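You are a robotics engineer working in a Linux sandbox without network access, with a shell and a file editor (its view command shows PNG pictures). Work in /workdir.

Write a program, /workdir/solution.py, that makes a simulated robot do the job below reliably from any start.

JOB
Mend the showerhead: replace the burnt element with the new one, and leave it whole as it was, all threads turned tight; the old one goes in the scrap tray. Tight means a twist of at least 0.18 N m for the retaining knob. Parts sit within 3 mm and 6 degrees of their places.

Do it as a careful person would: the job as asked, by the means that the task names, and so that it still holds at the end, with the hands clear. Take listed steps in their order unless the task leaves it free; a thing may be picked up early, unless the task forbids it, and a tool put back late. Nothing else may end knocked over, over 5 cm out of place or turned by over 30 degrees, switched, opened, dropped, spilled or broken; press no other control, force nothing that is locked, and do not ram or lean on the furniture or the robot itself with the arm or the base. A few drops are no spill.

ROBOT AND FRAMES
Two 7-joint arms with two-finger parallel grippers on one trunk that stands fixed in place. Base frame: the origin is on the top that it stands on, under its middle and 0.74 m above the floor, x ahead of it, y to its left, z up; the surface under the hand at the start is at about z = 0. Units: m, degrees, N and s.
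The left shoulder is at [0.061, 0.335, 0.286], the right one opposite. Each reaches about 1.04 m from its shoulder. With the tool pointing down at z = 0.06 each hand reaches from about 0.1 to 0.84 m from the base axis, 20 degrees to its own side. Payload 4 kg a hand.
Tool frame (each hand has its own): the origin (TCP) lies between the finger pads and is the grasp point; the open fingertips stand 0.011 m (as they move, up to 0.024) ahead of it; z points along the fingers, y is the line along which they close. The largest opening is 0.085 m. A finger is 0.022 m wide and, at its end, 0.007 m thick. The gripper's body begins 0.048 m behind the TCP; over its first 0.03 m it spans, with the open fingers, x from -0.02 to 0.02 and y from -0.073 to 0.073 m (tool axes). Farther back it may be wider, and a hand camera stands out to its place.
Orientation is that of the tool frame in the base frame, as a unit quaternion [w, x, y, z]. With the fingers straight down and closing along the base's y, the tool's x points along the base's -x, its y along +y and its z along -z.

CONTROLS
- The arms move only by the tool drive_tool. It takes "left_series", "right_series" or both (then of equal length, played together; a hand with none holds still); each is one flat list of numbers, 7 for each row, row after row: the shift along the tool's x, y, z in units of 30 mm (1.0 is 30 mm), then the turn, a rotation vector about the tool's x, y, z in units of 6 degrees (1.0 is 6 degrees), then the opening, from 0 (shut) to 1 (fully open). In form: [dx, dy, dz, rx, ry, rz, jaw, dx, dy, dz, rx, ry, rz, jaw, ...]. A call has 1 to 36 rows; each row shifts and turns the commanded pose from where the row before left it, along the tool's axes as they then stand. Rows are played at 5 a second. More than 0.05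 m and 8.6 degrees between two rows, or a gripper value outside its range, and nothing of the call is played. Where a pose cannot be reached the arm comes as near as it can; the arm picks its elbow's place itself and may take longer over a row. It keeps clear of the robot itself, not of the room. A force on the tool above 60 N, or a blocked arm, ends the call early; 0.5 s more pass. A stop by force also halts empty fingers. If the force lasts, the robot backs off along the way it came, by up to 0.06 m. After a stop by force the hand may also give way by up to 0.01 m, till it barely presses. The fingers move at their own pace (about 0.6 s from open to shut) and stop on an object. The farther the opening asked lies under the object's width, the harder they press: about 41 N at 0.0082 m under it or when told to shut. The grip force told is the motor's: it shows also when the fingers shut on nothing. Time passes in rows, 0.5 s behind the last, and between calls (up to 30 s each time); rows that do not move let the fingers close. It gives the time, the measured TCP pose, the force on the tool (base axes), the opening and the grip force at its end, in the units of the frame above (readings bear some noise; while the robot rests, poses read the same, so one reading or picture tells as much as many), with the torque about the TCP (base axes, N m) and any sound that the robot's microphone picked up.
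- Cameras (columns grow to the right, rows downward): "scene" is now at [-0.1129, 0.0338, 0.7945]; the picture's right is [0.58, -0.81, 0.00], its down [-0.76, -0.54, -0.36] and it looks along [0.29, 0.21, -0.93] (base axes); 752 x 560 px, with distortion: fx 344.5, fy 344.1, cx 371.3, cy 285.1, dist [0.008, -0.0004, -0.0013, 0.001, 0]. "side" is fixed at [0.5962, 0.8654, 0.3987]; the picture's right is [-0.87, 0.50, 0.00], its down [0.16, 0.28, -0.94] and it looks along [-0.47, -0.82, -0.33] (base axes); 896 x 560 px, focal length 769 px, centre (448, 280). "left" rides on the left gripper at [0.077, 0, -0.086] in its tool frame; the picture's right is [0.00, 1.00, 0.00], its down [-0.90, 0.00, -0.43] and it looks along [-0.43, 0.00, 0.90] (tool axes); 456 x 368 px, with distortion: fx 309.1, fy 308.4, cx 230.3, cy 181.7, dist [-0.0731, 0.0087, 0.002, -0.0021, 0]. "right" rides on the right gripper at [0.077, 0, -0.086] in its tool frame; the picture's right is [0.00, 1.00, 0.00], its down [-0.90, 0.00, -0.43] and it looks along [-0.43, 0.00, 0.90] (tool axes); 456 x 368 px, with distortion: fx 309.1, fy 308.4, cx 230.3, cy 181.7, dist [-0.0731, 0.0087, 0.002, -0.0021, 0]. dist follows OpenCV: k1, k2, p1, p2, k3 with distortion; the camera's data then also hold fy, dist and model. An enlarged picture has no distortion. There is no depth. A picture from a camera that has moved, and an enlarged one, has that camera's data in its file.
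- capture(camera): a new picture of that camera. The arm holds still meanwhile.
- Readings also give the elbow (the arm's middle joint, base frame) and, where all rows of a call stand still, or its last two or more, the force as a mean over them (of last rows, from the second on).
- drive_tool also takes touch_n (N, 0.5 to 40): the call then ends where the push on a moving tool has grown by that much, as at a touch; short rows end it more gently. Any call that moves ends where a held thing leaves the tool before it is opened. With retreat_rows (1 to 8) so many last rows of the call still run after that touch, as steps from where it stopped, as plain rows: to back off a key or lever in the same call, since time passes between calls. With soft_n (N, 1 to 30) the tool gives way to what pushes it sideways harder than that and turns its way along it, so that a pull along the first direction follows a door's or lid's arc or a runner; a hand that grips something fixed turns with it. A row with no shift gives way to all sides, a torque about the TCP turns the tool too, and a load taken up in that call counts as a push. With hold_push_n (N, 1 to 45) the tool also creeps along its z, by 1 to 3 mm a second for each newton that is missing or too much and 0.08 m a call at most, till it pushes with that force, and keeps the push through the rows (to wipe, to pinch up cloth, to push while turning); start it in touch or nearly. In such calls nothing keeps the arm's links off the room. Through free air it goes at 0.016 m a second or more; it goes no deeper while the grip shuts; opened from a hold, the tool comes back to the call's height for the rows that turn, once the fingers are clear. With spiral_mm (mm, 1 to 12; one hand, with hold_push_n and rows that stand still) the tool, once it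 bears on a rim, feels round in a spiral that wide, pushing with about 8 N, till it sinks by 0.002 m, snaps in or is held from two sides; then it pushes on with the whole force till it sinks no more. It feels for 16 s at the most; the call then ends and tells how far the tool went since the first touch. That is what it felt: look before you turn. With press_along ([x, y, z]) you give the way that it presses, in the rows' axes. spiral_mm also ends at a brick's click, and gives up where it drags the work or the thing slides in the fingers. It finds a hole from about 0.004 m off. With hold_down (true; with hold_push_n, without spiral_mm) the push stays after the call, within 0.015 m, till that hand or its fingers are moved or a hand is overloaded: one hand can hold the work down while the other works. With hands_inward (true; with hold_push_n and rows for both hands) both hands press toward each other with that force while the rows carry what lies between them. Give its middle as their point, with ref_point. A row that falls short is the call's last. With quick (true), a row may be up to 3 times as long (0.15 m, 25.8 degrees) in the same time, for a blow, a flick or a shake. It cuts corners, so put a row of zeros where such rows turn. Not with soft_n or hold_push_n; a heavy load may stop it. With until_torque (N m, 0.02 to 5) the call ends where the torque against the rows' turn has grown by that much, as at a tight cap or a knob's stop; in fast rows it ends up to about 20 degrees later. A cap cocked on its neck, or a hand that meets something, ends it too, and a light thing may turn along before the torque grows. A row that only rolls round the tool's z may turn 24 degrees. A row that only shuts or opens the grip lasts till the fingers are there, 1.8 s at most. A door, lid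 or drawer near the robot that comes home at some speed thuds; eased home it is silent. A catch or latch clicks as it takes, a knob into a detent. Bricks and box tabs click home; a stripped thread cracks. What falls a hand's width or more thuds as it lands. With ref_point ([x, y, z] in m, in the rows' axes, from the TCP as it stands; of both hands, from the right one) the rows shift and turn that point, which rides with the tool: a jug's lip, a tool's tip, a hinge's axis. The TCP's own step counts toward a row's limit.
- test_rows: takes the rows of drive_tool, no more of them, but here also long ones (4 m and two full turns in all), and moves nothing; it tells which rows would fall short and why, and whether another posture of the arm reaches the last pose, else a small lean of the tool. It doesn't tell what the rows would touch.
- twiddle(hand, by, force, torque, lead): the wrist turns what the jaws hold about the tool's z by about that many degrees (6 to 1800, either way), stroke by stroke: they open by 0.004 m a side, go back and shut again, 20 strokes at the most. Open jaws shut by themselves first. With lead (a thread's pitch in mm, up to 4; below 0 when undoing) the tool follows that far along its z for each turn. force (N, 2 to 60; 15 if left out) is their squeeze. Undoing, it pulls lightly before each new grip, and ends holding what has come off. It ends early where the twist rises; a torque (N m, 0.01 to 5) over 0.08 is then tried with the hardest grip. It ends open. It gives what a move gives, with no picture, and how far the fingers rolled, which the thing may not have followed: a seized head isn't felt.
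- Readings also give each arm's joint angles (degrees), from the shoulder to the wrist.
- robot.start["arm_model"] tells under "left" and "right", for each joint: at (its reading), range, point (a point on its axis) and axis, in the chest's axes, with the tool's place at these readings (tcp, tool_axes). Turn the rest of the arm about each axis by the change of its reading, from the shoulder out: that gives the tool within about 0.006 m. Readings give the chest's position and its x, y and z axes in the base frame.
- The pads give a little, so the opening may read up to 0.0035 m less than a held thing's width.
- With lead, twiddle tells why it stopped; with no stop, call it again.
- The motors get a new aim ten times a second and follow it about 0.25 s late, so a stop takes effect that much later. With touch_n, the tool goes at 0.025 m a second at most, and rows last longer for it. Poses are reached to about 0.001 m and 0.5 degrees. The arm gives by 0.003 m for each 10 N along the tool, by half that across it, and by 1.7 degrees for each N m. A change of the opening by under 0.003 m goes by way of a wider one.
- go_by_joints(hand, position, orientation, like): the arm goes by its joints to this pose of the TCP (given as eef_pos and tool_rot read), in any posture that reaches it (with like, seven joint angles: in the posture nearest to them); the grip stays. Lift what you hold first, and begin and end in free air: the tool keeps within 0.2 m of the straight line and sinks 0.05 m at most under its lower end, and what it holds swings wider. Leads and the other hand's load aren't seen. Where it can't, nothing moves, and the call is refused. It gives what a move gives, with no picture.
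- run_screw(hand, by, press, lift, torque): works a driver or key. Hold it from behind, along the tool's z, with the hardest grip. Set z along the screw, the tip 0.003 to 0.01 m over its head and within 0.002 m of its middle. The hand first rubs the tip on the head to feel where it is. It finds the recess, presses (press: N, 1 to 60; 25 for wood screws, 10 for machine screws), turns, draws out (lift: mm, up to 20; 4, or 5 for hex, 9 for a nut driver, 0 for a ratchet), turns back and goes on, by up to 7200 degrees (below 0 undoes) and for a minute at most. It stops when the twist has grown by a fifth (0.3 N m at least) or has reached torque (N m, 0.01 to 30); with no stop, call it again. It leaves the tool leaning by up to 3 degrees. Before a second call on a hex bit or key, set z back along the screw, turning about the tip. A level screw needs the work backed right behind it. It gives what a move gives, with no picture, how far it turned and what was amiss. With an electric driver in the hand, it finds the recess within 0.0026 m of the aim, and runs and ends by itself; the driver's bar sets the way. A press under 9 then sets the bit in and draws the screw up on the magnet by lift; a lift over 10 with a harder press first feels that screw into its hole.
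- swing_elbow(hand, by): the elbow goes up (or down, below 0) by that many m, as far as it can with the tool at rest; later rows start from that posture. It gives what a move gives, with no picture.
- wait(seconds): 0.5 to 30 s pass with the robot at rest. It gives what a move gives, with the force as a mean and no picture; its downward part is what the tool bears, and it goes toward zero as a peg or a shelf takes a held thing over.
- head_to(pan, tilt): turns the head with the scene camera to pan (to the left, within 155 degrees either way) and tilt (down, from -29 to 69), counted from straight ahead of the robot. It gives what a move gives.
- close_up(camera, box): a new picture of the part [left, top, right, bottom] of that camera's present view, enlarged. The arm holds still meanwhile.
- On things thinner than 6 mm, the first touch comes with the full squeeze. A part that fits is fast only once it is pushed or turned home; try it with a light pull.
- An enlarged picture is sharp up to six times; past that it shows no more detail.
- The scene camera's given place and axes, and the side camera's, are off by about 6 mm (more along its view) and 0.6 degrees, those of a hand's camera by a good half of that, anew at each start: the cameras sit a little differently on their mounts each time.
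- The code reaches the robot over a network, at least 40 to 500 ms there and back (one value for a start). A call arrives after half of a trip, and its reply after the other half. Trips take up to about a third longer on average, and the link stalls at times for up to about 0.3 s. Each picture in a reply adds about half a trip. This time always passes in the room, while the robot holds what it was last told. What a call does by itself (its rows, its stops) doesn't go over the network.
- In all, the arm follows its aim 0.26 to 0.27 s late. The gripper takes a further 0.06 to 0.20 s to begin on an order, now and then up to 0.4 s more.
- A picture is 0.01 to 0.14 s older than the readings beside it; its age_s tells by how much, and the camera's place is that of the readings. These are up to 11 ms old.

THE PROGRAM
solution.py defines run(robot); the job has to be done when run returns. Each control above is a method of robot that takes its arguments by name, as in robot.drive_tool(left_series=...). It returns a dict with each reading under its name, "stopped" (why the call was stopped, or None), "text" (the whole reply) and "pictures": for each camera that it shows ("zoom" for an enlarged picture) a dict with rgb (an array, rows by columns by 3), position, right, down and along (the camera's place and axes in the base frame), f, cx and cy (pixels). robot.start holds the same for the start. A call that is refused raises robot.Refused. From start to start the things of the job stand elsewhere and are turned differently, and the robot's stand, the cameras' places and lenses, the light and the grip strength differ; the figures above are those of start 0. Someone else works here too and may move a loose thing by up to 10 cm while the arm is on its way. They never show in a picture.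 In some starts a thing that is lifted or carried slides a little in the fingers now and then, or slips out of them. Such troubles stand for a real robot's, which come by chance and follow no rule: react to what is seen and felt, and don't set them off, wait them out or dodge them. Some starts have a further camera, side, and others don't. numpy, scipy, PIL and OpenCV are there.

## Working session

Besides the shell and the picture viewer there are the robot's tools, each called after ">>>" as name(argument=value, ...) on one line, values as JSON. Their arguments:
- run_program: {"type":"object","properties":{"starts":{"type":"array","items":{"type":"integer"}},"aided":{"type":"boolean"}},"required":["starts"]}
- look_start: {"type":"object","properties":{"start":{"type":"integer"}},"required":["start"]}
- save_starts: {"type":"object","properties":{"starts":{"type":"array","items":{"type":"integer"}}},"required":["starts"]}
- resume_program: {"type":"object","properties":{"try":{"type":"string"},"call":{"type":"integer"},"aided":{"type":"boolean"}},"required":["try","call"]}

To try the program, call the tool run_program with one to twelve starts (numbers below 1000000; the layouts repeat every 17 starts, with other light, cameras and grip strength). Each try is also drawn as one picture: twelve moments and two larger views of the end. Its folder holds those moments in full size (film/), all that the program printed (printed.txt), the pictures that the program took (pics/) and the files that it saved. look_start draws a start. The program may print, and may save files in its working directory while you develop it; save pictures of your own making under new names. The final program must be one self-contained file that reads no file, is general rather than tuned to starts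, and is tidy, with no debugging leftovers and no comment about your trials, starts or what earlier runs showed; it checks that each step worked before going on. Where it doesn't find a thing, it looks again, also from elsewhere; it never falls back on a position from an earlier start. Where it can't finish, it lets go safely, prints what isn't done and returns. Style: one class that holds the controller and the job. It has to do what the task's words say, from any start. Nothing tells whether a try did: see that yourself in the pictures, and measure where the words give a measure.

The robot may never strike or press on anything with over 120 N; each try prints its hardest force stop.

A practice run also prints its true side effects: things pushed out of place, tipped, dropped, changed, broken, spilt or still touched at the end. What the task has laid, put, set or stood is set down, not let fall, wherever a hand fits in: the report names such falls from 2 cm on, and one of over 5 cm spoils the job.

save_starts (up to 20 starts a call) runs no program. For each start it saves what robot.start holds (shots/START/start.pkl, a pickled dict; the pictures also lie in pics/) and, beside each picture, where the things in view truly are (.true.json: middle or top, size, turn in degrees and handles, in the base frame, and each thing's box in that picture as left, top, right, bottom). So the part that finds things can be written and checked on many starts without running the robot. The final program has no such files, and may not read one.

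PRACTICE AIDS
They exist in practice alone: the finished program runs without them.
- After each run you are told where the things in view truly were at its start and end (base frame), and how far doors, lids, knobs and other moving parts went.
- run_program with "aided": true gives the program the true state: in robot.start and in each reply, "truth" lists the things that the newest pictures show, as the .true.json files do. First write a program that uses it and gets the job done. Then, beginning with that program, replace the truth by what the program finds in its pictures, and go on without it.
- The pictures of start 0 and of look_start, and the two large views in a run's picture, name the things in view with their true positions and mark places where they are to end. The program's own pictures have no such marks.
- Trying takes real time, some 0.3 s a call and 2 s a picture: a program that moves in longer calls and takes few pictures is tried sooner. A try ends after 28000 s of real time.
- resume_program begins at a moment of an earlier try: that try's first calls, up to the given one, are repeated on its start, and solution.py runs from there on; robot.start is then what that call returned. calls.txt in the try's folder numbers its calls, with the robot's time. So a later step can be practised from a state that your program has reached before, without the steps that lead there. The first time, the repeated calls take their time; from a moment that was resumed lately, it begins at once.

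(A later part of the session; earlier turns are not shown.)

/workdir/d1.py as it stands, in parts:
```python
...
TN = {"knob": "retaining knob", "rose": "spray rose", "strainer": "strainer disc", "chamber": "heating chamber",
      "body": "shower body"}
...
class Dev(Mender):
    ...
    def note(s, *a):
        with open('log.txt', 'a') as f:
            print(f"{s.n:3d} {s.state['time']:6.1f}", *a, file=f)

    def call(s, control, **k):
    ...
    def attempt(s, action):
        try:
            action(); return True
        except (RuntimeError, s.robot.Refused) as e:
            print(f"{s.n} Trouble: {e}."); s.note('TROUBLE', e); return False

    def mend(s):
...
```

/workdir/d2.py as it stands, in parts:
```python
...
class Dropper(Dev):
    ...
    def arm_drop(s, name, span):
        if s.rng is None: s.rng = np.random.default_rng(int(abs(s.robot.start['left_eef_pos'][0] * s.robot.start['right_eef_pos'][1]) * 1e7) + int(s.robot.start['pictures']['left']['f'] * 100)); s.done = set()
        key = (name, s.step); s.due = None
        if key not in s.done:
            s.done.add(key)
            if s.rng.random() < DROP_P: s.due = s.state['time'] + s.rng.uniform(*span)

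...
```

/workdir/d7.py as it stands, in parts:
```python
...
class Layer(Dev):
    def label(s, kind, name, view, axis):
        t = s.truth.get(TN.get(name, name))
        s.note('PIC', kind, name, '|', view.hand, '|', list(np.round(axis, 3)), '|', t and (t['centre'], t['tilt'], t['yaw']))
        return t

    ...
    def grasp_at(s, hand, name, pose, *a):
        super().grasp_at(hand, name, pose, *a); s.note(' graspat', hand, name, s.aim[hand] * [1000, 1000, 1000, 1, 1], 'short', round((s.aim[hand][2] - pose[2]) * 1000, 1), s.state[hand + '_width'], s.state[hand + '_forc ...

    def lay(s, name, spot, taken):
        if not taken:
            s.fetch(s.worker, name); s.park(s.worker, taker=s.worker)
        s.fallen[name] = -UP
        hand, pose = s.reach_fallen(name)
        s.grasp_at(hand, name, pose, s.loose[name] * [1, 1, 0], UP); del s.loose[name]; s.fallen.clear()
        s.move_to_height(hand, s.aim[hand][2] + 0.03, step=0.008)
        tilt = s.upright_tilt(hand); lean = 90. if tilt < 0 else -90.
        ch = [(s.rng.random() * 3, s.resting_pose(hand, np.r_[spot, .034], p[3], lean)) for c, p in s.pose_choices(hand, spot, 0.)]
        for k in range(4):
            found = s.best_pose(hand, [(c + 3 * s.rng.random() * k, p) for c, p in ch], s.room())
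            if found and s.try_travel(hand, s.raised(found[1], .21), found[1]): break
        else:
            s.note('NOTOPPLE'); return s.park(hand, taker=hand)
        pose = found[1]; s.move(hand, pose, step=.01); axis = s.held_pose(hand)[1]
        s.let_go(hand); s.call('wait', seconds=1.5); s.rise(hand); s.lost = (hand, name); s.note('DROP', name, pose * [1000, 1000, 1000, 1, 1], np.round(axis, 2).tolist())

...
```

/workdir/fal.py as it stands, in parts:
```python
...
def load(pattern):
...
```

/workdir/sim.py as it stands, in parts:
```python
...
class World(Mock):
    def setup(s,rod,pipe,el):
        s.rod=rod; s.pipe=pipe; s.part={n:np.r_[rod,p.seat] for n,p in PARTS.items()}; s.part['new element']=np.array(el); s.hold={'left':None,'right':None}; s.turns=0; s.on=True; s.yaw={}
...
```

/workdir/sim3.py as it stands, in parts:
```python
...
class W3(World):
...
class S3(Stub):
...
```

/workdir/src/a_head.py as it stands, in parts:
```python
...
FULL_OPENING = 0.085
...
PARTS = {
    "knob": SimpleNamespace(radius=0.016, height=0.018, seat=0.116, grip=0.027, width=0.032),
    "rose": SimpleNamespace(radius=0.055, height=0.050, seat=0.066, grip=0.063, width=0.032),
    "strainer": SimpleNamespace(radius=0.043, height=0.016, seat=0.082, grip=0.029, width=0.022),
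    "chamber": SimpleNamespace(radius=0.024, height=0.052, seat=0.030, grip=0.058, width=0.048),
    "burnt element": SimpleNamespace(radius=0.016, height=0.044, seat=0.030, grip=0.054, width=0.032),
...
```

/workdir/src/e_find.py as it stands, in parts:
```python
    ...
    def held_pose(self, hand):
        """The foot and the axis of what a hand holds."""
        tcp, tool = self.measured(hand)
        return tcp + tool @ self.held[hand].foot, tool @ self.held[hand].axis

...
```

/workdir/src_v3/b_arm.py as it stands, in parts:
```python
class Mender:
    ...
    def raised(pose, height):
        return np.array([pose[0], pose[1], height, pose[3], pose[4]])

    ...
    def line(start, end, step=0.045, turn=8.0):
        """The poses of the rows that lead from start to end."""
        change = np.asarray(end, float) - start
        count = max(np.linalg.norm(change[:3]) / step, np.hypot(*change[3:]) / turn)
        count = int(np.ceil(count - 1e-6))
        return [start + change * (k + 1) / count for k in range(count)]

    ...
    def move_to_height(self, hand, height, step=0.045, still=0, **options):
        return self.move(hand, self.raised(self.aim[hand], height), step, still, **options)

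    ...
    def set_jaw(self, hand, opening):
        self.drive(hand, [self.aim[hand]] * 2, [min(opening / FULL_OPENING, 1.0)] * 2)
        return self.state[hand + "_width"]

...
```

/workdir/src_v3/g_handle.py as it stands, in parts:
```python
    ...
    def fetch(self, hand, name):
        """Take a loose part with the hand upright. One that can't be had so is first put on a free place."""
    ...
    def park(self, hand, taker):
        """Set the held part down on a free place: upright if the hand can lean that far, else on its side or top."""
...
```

```bash
cd /workdir && python - <<'E'
d7=open('d7.py').read()
labels=d7[d7.index('    def label'):d7.index('    def lay(')]
open('d8.py','w').write('''

# ---------------------------------------------------------------- let parts fall shortly after the lift (practice only)
STOP = 11
TRIES = 3


class Dropper(Dev):
    due = None
    rng = None
'''+labels.replace("        super().grasp_at(hand, name, pose, *a); s.note(","        super().grasp_at(hand, name, pose, *a); s.arm_drop(hand, name); s.note(")+'''    def arm_drop(s, hand, name):
        if s.rng is None: s.rng = np.random.default_rng(int(s.robot.start['pictures']['left']['f'] * 1000)); s.done = set()
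        key = (name, s.step); s.due = None
        if key not in s.done and name not in s.fallen:
            s.done.add(key)
            if s.rng.random() < (1. if name in ('knob', 'new element') else .6):
                s.due = s.aim[hand][2] + (s.rng.uniform(.03, .055) if s.step == 1 else s.rng.uniform(.06, .10))

    def let_go(s, hand):
        s.due = None; return super().let_go(hand)

    def drive(s, hand, poses, jaws=None, **o):
        i = next((k for k, p in enumerate(poses) if s.due and s.held[hand] and p[2] > s.due), None)
        if i is None: return super().drive(hand, poses, jaws, **o)
        held = s.held[hand]; z, s.due = s.due, None
        if poses[i][2] - s.aim[hand][2] > 1e-3:
            p = s.raised(poses[i], z); super().drive(hand, s.line(s.aim[hand], p, step=.02) + [p])
        p = s.aim[hand]; foot = s.held_pose(hand)[0]; s.held[hand] = None
        d = np.r_[s.rng.normal(0, .003, 2), .004, 0, 0]
        super().drive(hand, [p + k * d for k in range(4)], [(held.width + .010) / FULL_OPENING] * 4)
        s.call('wait', seconds=1.5); s.set_jaw(hand, 0.); T = {}
        for cam in ('scene', hand): s.call('capture', camera=cam); T.update(s.truth)
        t = T.get(TN.get(held.name, held.name)); s.held[hand] = held
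        s.note('DROP', held.name, 'step', s.step, 'from', foot * 1000, 'rod', s.rod * 1000, t and (t['centre'], t['tilt']))
        raise RuntimeError('dropped')

    def do_step(s, action):
        if s.step == 10: action = partial(s.fetch_knob)
        if super().do_step(action): return True
        s.note('GAVEUP', s.lost, s.fallen); s.lost = None; s.fallen.clear()
        return s.step < 6 and s.attempt(s.withdraw)

    def fetch_knob(s):
        s.fetch(s.worker, 'knob'); s.move_to_height(s.worker, .2); s.park(s.worker, taker=s.worker)


def run(robot):
    s = Dropper(robot)
    try:
        s.mend()
    except Exception:
        s.note('CRASH', traceback.format_exc()); print('CRASH', traceback.format_exc()[-300:])
''')
E
cat > t44.py <<'E'
from sim3 import *
src=open('d1.py').read()+open('d8.py').read()
class Base(S3):
    def end_evidence(s,*a): return 1.
G2=dict(G); G2['Mender']=Base; exec(src,G2)
class W6(W3):
    def row(s,h,row,kw):
        H=s.hold[h]; r=super().row(h,row,kw)
        if H and s.hold[h] is None and s.part[H[0]][2]>.02 and 'DROPPING' : 
            n=H[0]; s.part[n][2]=PARTS[n].seat if np.linalg.norm(s.part[n][:2]-s.rod)<.01 and s.part[n][2]>PARTS[n].seat+.015 else s.part[n][2] if np.linalg.norm(s.part[n][:2]-s.rod)<.01 else 0
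        return r
    def capture(s,camera): return super().capture('left' if camera=='scene' else camera)
Base.foot_on_rod=lambda s,v,n: s.robot.part[n].copy() if np.linalg.norm(s.robot.part[n][:2]-s.robot.rod)<.01 else None
os.chdir('/tmp'); open('log.txt','w')
n=int(sys.argv[1]); w=W6(n%17); m=G2['Dropper'](w); m.log=[]; w.m=m; w.gap=(1,); M=pickle.load(open(f'/workdir/v/map{n}.pkl','rb')); w.axis={}; w.victim=None; w.moves=[]
m.MAP=M; m.TR=M['tray']; w.setup(M['rod'].copy(),M['pipe'],M['loose']['new element'].copy()); m.last=NS(score=0,points=0,foot=np.zeros(3))
G2['pickle']=NS(dumps=lambda d:b''); m.mend(); print(w.t); print(''.join(l for l in open('log.txt') if any(k in l for k in('DROP','TROUBLE','NOTOP','STANDS','GAVE'))))
E
OMP_NUM_THREADS=1 python t44.py 103 2>&1 | tail -40 | cut -c1-160
```

```text
96 Trouble: dropped.
169 Trouble: dropped.
200 Trouble: dropped.
289 Trouble: dropped.
343 Trouble: dropped.
396 Trouble: dropped.
473 Trouble: dropped.
END 11 of 11
705.8804760900758
 96  185.2 DROP knob step 1 from [246.8 -70.4 149.3] rod [246.8 -70.4] None
 96  185.2 TROUBLE dropped
169  326.3 DROP rose step 2 from [246.9 -70.4 147.9] rod [246.8 -70.4] None
169  326.3 TROUBLE dropped
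200  364.2 DROP strainer step 3 from [ 502.9 -292.3  169.5] rod [246.8 -70.4] None
200  364.2 TROUBLE dropped
289  473.4 DROP new element step 6 from [162.3 221.1  96.9] rod [246.8 -70.4] None
289  473.4 TROUBLE dropped
343  529.2 DROP chamber step 7 from [309.6  84.9  77.3] rod [246.8 -70.4] None
343  529.2 TROUBLE dropped
396  585.8 DROP strainer step 8 from [ 503.  -292.6   94.9] rod [246.8 -70.4] None
396  585.8 TROUBLE dropped
473  671.9 DROP knob step 10 from [139.9  50.1  86.5] rod [247.3 -70.4] None
473  671.9 TROUBLE dropped
```

```bash
cd /workdir && ls && cat d8.py && diff -r src src_v3; wc -l src/*.py
```

```text
cam.py
d1.py
d2.py
d3.py
d4.py
d5.py
d6.py
d7.py
d8.py
dev_truth.py
dev_vis.py
e1.py
e10.py
e11.py
e12.py
e13.py
e14.py
e15.py
e16.py
e17.py
e18.py
e19.py
e2.py
e20.py
e21.py
e3.py
e4.py
e5.py
e6.py
e7.py
e8.py
e9.py
ed.py
fal.py
final_v1.py
final_v2.py
final_v3.py
kin.py
layouts.py
lib.py
lint.py
log.txt
mk.sh
mkdev.sh
mkmaps.py
mock.py
mount3.npy
p1.py
p2.py
p3.py
p4.py
p5.py
pics
runs
s1.txt
s2.txt
sheet.py
shots
sim.py
sim2.py
sim3.py
solution.py
src
src_0
src_v2
src_v3
start0
summ.py
t1.py
t10.py
t11.py
t12.py
t13.py
t14.py
t15.py
t16.py
t17.py
t18.py
t19.py
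t2.py
t20.py
t21.py
t22.py
t23.py
t24.py
t25.py
t26.py
t27.py
t28.py
t29.py
t3.py
t30.py
t31.py
t32.py
t33.py
t34.py
t35.py
t36.py
t37.py
t38.py
t39.py
t4.py
t40.py
t41.py
t42.py
t43.py
t44.py
t5.py
t6.py
t7.py
t8.py
t9.py
v


# ---------------------------------------------------------------- let parts fall shortly after the lift (practice only)
STOP = 11
TRIES = 3


class Dropper(Dev):
    due = None
    rng = None
    def label(s, kind, name, view, axis):
        t = s.truth.get(TN.get(name, name))
        s.note('PIC', kind, name, '|', view.hand, '|', list(np.round(axis, 3)), '|', t and (t['centre'], t['tilt'], t['yaw']))
        return t

    def find_fallen(s, view, name):
        r = super().find_fallen(view, name); t = s.label('far', name, view, 0 * UP)
        s.note(' matches', name, [(round(m.score, 2), np.round(m.place[:2] * 1000).tolist(), np.round(m.axis, 2).tolist()) for m in r])
        return r

    def end_evidence(s, view, name, found):
        r = super().end_evidence(view, name, found); s.ev.append((np.round(found.axis, 2).tolist(), round(r, 1), round(found.score, 2))); return r

    def tell_ends(s, view, name, match):
        s.ev = []; r = super().tell_ends(view, name, match)
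        t = s.label('near', name, view, r.axis if r else 0 * UP)
        s.note(' ends', name, s.ev, r and t and (r.place - t['centre'])[:2] * 1000, t and t['tilt'])
        return r

    def grasp_at(s, hand, name, pose, *a):
        super().grasp_at(hand, name, pose, *a); s.arm_drop(hand, name); s.note(' graspat', hand, name, s.aim[hand] * [1000, 1000, 1000, 1, 1], 'short', round((s.aim[hand][2] - pose[2]) * 1000, 1), s.state[hand + '_width'], s.state[hand + '_force'])

    def arm_drop(s, hand, name):
        if s.rng is None: s.rng = np.random.default_rng(int(s.robot.start['pictures']['left']['f'] * 1000)); s.done = set()
        key = (name, s.step); s.due = None
        if key not in s.done and name not in s.fallen:
            s.done.add(key)
            if s.rng.random() < (1. if name in ('knob', 'new element') else .6):
                s.due = s.aim[hand][2] + (s.rng.uniform(.03, .055) if s.step == 1 else s.rng.uniform(.06, .10))

    def let_go(s, hand):
        s.due = None; return super().let_go(hand)

    def drive(s, hand, poses, jaws=None, **o):
        i = next((k for k, p in enumerate(poses) if s.due and s.held[hand] and p[2] > s.due), None)
        if i is None: return super().drive(hand, poses, jaws, **o)
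        held = s.held[hand]; z, s.due = s.due, None
        if poses[i][2] - s.aim[hand][2] > 1e-3:
            p = s.raised(poses[i], z); super().drive(hand, s.line(s.aim[hand], p, step=.02) + [p])
        p = s.aim[hand]; foot = s.held_pose(hand)[0]; s.held[hand] = None
        d = np.r_[s.rng.normal(0, .003, 2), .004, 0, 0]
        super().drive(hand, [p + k * d for k in range(4)], [(held.width + .010) / FULL_OPENING] * 4)
        s.call('wait', seconds=1.5); s.set_jaw(hand, 0.); T = {}
        for cam in ('scene', hand): s.call('capture', camera=cam); T.update(s.truth)
        t = T.get(TN.get(held.name, held.name)); s.held[hand] = held
        s.note('DROP', held.name, 'step', s.step, 'from', foot * 1000, 'rod', s.rod * 1000, t and (t['centre'], t['tilt']))
        raise RuntimeError('dropped')

    def do_step(s, action):
        if s.step == 10: action = partial(s.fetch_knob)
        if super().do_step(action): return True
        s.note('GAVEUP', s.lost, s.fallen); s.lost = None; s.fallen.clear()
        return s.step < 6 and s.attempt(s.withdraw)

    def fetch_knob(s):
        s.fetch(s.worker, 'knob'); s.move_to_height(s.worker, .2); s.park(s.worker, taker=s.worker)


def run(robot):
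    s = Dropper(robot)
    try:
        s.mend()
    except Exception:
        s.note('CRASH', traceback.format_exc()); print('CRASH', traceback.format_exc()[-300:])
diff -r src/a_head.py src_v3/a_head.py
121d120
< ROD_FIT = 0.58                # for a part on the rod, where the others have edges like its own
diff -r src/e_find.py src_v3/e_find.py
69c69
<         return found.foot if found.score > ROD_FIT and self.has_colour(view, name, found.foot) else None
---
>         return found.foot if found.score > GOOD_FIT and self.has_colour(view, name, found.foot) else None
   162 src/a_head.py
   325 src/b_arm.py
   200 src/c_plan.py
   245 src/d_see.py
   300 src/e_find.py
   253 src/f_look.py
   427 src/g_handle.py
   226 src/h_job.py
  2138 total
```

```bash
cd /workdir; cat d1.py
```

```text
# ---------------------------------------------------------------- dev harness
import pickle, re, time, traceback, zlib, base64
np.set_printoptions(precision=1, suppress=True, linewidth=200, legacy='1.25')
TN = {"knob": "retaining knob", "rose": "spray rose", "strainer": "strainer disc", "chamber": "heating chamber",
      "body": "shower body"}
RESUME = None
STOP = None


class Dev(Mender):
    n = 0
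    step = 0
    quiet = False
    truth = {}

    def note(s, *a):
        with open('log.txt', 'a') as f:
            print(f"{s.n:3d} {s.state['time']:6.1f}", *a, file=f)

    def call(s, control, **k):
        s.n += 1
        try:
            r = super().call(control, **k)
        except s.robot.Refused as e:
            s.note('REFUSED', control, str(e)[:200]); raise
        if hasattr(s, 'tw') and s.worker: s.tw.append(r.get(s.worker + '_ft_torque', [0] * 3)[2])
        if r.get('pictures'):
            s.truth = {t['name']: t for t in r.get('truth') or []}
        h = re.findall(r'heard[^\n]*', r['text'])
        if h: s.note('HEARD', h)
        if r['stopped'] and 'asked' not in r['stopped'] or 'out of reach' in r['text']: s.note('STOP', r['text'].split(chr(10))[-1][:300], [r[h + '_eef_pos'] for h in HANDS])
        for hand in HANDS:
            if s.held[hand] and not s.holds(hand, s.held[hand].width): s.note('LOST', hand, s.held[hand].name, s.state[hand + '_width'])
        return r

    def true(s, name):
        t = s.truth.get(TN.get(name, name))
        if t is None: return None
        xy = np.array(t['centre'][:2]) + (.036 * s.heading(t['yaw']) if name == 'body' else 0)
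        return np.r_[xy, t.get('foot_top_z', [np.nan])[0]]

    def fit_standing(s, *a, **k):
        s.last = super().fit_standing(*a, **k); return s.last

    def find(s, *a):
        s.quiet = True; r = super().find(*a); s.quiet = False
        if r: s.note(' find', a[1], r.foot * 1000, round(r.score, 2), r.points)
        return r

    def fit(s, *a):
        s.last = super().fit(*a); return s.last

    def foot_on_rod(s, view, name):
        r = super().foot_on_rod(view, name); t = s.true(name)
        s.note(' onrod' if r is not None else ' NOTONROD', name, round(s.last.score, 2), s.last.points, '' if r is None else (r - s.seat(name)) * 1000, '' if t is None or r is None else f'err {(r - t) * 1000}')
        return r

    def confirm(s, view, name, foot, reach, rises=None):
        r = super().confirm(view, name, foot, reach, rises)
        if not s.quiet:
            t = s.true(name); f = s.last
            s.note(' see' if r else ' NOSEE', name, f.foot * 1000, 'moved', (f.foot - foot) * 1000, round(f.score, 2), f.points,
                   '' if t is None else f'err {(f.foot - t) * 1000}')
        return r

    def fit_mount(s, hand, *a):
        s.quiet = True; r = super().fit_mount(hand, *a); s.quiet = False
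        s.note(' mount', hand, len(a[0]), r if r is None else r * 1000); return r

    def fit_held(s, hand):
        r = super().fit_held(hand); h = s.held[hand]; t = s.true(h.name)
        s.note(' held' if r else ' NOHELD', h.name, h.foot * 1000, round(s.upright_tilt(hand), 1),
               '' if t is None else f'err {(s.held_pose(hand)[0] - t) * 1000}')
        return r

    def grasp(s, hand, name, foot):
        super().grasp(hand, name, foot); s.note(' grasp', hand, name, s.aim[hand][3:], s.held[hand].foot * 1000, s.state[hand + '_width'], s.state[hand + '_force'])

    def lower(s, hand, pose, f):
        r = super().lower(hand, pose, f); s.note(' lower', pose[:3] * 1000, pose[3:], round(r * 1000, 1), s.state[hand + '_force']); return r

    def let_go(s, hand):
        n = s.held[hand].name; r = super().let_go(hand); s.note(' letgo', n, r * 1000); return r

    def tighten_knob(s, foot):
        s.tw = []; r = super().tighten_knob(foot); s.note(' twist', round(s.aim[s.worker][3], 1), s.tw[-3:], r); return r

    def knob_is_on_thread(s):
        r = super().knob_is_on_thread(); s.note(' onthread', r, round(s.aim[s.worker][2] * 1000, 1)); return r

    def turn_knob(s, foot, yaw, step=ROLL_STEP, **o):
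        y = s.aim[s.worker][3]; r = super().turn_knob(foot, yaw, step, **o); w = s.worker
        if abs(yaw - y) > 4: s.note(' turn', round(y), round(s.aim[w][3]), round(r[0][2] * 1000, 1), r[1], s.state[w + '_force'], s.state[w + '_ft_torque'], s.state[w + '_width'])
        return r

    def plan_hold(s, *a):
        r = super().plan_hold(*a); s.note(' plan', a[0], r and (round(r.score, 2), r.elbow_out, r.lean, round(r.wait_yaw), np.round(r.stroke))); return r

    def in_reach(s, hand, poses):
        s.n += 1; r = super().in_reach(hand, poses)
        if not r: s.note(' NOREACH', hand, s.aim[hand] * [1000, 1000, 1000, 1, 1], poses[-1] * [1000, 1000, 1000, 1, 1])
        return r

    def is_bare(s, *a):
        r = super().is_bare(*a)
        if not r: s.note(' NOTBARE', a[1] * 1000)
        return r

    def attempt(s, action):
        try:
            action(); return True
        except (RuntimeError, s.robot.Refused) as e:
            print(f"{s.n} Trouble: {e}."); s.note('TROUBLE', e); return False

    def mend(s):
        steps = s.steps()
        while s.step < len(steps) and s.step != STOP:
            d = {k: v for k, v in s.__dict__.items() if k not in ('robot', 'last')}
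            d['state'] = {k: v for k, v in s.state.items() if k not in ('pictures', 'truth')}
            open(f'state_{s.step}_{s.n}.pkl', 'wb').write(zlib.compress(pickle.dumps(d)))
            s.note('STEP', s.step, steps[s.step][0], s.worker)
            if not s.do_step(steps[s.step][1]): break
            s.step += 1
        if s.step != STOP: s.attempt(s.withdraw)
        s.note('END', s.step); print('END', s.step, 'of', len(steps))


def run(robot):
    if RESUME:
        s = Dev.__new__(Dev); s.__dict__.update(pickle.loads(zlib.decompress(base64.b64decode(RESUME)))); s.robot = robot; s.state.update(robot.start)
    else:
        s = Dev(robot)
    try:
        s.mend()
    except Exception:
        s.note('CRASH', traceback.format_exc()); print('CRASH', traceback.format_exc()[-300:])
```

```bash
cd /workdir && cat src/*.py d1.py d8.py > solution.py && python -c "import ast;ast.parse(open('solution.py').read())" && cat src/h_job.py
```

```text
    # ------------------------------------------------------------------- the job

    def choose_worker(self):
        """The worker is the hand that leaves the other the most room and best reaches the parts and the tray."""
        merits = {}
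        for hand in HANDS:
            if self.over_rod(hand) is not None:
                errands = [self.reach_tray(hand)] + [self.reach_for(hand, name, [0.0]) for name in self.loose]
                effort = sum(0.1 * found[0] if found else 0.6 for found in errands)
                merits[hand] = max(self.hold_merit(hand), -10.0) - effort
        if not merits:
            raise RuntimeError("neither hand can get at the showerhead")
        self.worker, self.rod_yaw = max(merits, key=merits.get), None

    def unscrew_knob(self):
        hand = self.worker
        if "knob" in self.stack:
            foot = self.grasp_knob(self.hold_pipe())
            low, high = self.hold.stroke
            while True:
                foot, _ = self.turn_knob(foot, high)
                if foot[2] > PARTS["knob"].seat + 0.005 and self.lift_knob():
                    break
                if foot[2] > ROD_TOP + 0.002:
                    raise RuntimeError("the knob does not come off")
                self.regrip_knob(foot, low)
            self.stack.remove("knob")
            self.release_pipe()
        if self.held[hand]:
            self.park(hand, taker=hand)

    def take_off(self, name):
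        hand = self.worker
        if name in self.stack:
            self.view_showerhead()
            self.grasp(hand, name, self.seat(name))
            self.lift(hand, ROD_TOP + 0.008)
            self.stack.remove(name)
        if self.held[hand]:
            self.park(hand, taker=hand)

    def pull_element(self):
        hand, name = self.worker, "burnt element"
        if name in self.stack:
            self.hold_pipe()
            self.grasp(hand, name, self.seat(name))
            self.move_to_height(hand, self.aim[hand][2] + 0.012, step=0.002)
            self.lift(hand, ROD_TOP + 0.008)
            self.stack.remove(name)
            self.release_pipe()

    def scrap_element(self):
        name = "burnt element"
        self.pull_element()
        if self.is_scrapped(name):
            return
        for _ in range(4):
            for hand in (self.worker, OTHER[self.worker]):
                found = self.reach_tray(hand)
                if found:
                    break
            else:
                raise RuntimeError("neither hand can get at the scrap tray")
            self.fetch(hand, name)
            pose = found[1]
            self.travel(hand, self.raised(pose, self.hover_height(hand)), pose)
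            tray = self.find_scrap_tray(self.capture(hand))
            if tray is None or self.depth(tray)[self.map_cells(pose)] < 0.03:
                self.tray = self.search_for(hand, "scrap tray", self.find_scrap_tray)
                self.in_tray |= self.tray
                self.update_ground()
                continue
            if self.set_down(hand, np.r_[pose[:2], TRAY_FLOOR], *pose[3:]):
                self.move_to_height(hand, HOVER_HEIGHT, step=0.03, still=1)
                if not self.shows_scrap(self.capture(hand)):
                    self.lost = (hand, name)
                    raise RuntimeError("the burnt element is not to be seen in the scrap tray")
                return
        raise RuntimeError("the burnt element could not be set down in the scrap tray")

    def slide_onto_rod(self, name):
        """Lower the held part over the rod. If it comes to rest on the rod's tip, try again, also beside its middle."""
        hand = self.worker
        for aside in ROD_SEARCH:
            self.view_showerhead()
            self.fit_held(hand)
            pose = self.carrying_pose(hand, self.seat(name, self.rod + aside), self.rod_yaw)
            if self.lower(hand, pose, ROD_TOP + 0.018 - PARTS[name].seat) < MOST_SLIDE:
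                return
            self.lift(hand, ROD_TOP + 0.018)
        raise RuntimeError(f"the {name} did not go onto the rod")

    def push_home(self):
        """Press the held element into its catch."""
        self.move_to_height(self.worker, self.aim[self.worker][2] - 0.012, step=0.002, touch_n=20.0)

    def put_on(self, name):
        if name not in self.stack:
            self.fetch(self.worker, name)
            self.slide_onto_rod(name)
            self.stack.append(name)
            if name == "new element":
                self.push_home()
            self.let_go(self.worker)
        self.check_seat(name)

    def check_seat(self, name):
        """See that the part sits in its place. If it is too high, an element is pressed again and a cover taken off."""
        hand, foot = self.worker, self.find_on_rod(name)
        if foot is None:
            self.stack.remove(name)
            self.lost = (hand, name)
            raise RuntimeError(f"the {name} is not to be seen on the rod")
        if foot[2] - PARTS[name].seat < (KNOB_TOLERANCE if name == "knob" else SEAT_TOLERANCE):
            return
        if name == "new element":
            self.grasp(hand, name, foot)
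            self.push_home()
        elif name in COVERS:
            self.grasp(hand, name, foot)
            self.lift(hand, ROD_TOP + 0.018)
            self.stack.remove(name)
        raise RuntimeError(f"the {name} does not sit in its place")

    def screw_knob(self):
        hand = self.worker
        if "knob" not in self.stack:
            self.fetch(hand, "knob")
        view = self.hold_pipe()
        if "knob" in self.stack:
            foot = self.grasp_knob(view)
        else:
            self.start_thread()
            self.stack.append("knob")
            foot = np.r_[self.rod, THREAD_START]
        low, high = self.hold.stroke
        turned, tight = 0.0, False
        while not tight:
            if turned > MOST_TURNS * 360.0:
                raise RuntimeError("the knob does not become tight")
            foot[2] = max(foot[2], PARTS["knob"].seat)
            self.regrip_knob(foot, high)
            foot, stopped = self.turn_knob(foot, low, until_torque=SEATING_TORQUE)
            tight = stopped and self.tighten_knob(foot)
            turned += max(high - self.aim[hand][3], 3.0 * LAST_TURN)
        self.let_go(hand)
        self.release_pipe()
        self.check_seat("knob")

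    def rise(self, hand):
        """Take a hand up to where it hovers. If the other arm is in its way, it steps aside."""
        height = max(self.aim[hand][2], self.hover_height(hand))
        risen = self.attempt(partial(self.move_to_height, hand, height, step=0.01))
        if not risen and "out of reach" in self.state["text"]:
            away = self.heading(self.bearing(self.aim[hand][:2] - self.arms[OTHER[hand]].base))
            self.move(hand, self.aim[hand] + np.r_[0.03 * away, 0.0, 0.0, 0.0], step=0.01)
            self.move_to_height(hand, height, step=0.01)

    def recover(self):
        """Get the hands into free air. What is on the rod stays there."""
        for hand in HANDS:
            held = self.held[hand]
            if held and (held.name in self.stack or not self.holds(hand, held.width)):
                self.let_go(hand)
                if held.name not in self.stack:
                    self.lost = (hand, held.name)
        if self.hold:
            hand = OTHER[self.hold.holder]
            if not self.held[hand]:
                self.set_jaw(hand, PARTS["knob"].width + FINGER_ROOM)
            self.move_to_height(hand, max(self.aim[hand][2], ROD_TOP + 0.012 + PARTS["knob"].grip), step=0.008)
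            self.release_pipe()
        for hand in HANDS:
            self.rise(hand)

    def withdraw(self):
        """Set down what is still held, and take both hands away."""
        for hand in HANDS:
            if self.held[hand]:
                self.park(hand, taker=hand)
        for hand in HANDS:
            self.go_to_rest(hand)

    def steps(self):
        return [("find the showerhead, the new element and the scrap tray", self.survey),
                ("unscrew the knob", self.unscrew_knob),
                *((f"take off the {name}", partial(self.take_off, name)) for name in COVERS),
                ("move the burnt element to the scrap tray", self.scrap_element),
                *((f"put on the {name}", partial(self.put_on, name)) for name in ("new element", *COVERS[::-1])),
                ("screw the knob tight", self.screw_knob)]

    def attempt(self, action):
        """Do something; if it goes wrong, say why and tell False."""
        try:
            action()
            return True
        except (RuntimeError, self.robot.Refused) as trouble:
            print(f"Trouble: {trouble}.")
            return False

    def get_ready(self):
        if self.worker is None and self.tray is not None:
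            self.choose_worker()
        if self.lost:
            self.find_lost()
        for name in list(self.fallen):
            self.stand_up(name)

    def do_step(self, action):
        for _ in range(TRIES):
            if self.attempt(self.get_ready) and self.attempt(action):
                return True
            self.attempt(self.recover)
        return False

    def mend(self):
        steps = self.steps()
        while steps and self.do_step(steps[0][1]):
            steps.pop(0)
        self.attempt(self.withdraw)
        print("Not done: " + "; ".join(words for words, _ in steps) + "." if steps else "The showerhead is mended.")


def run(robot):
    Mender(robot).mend()
```

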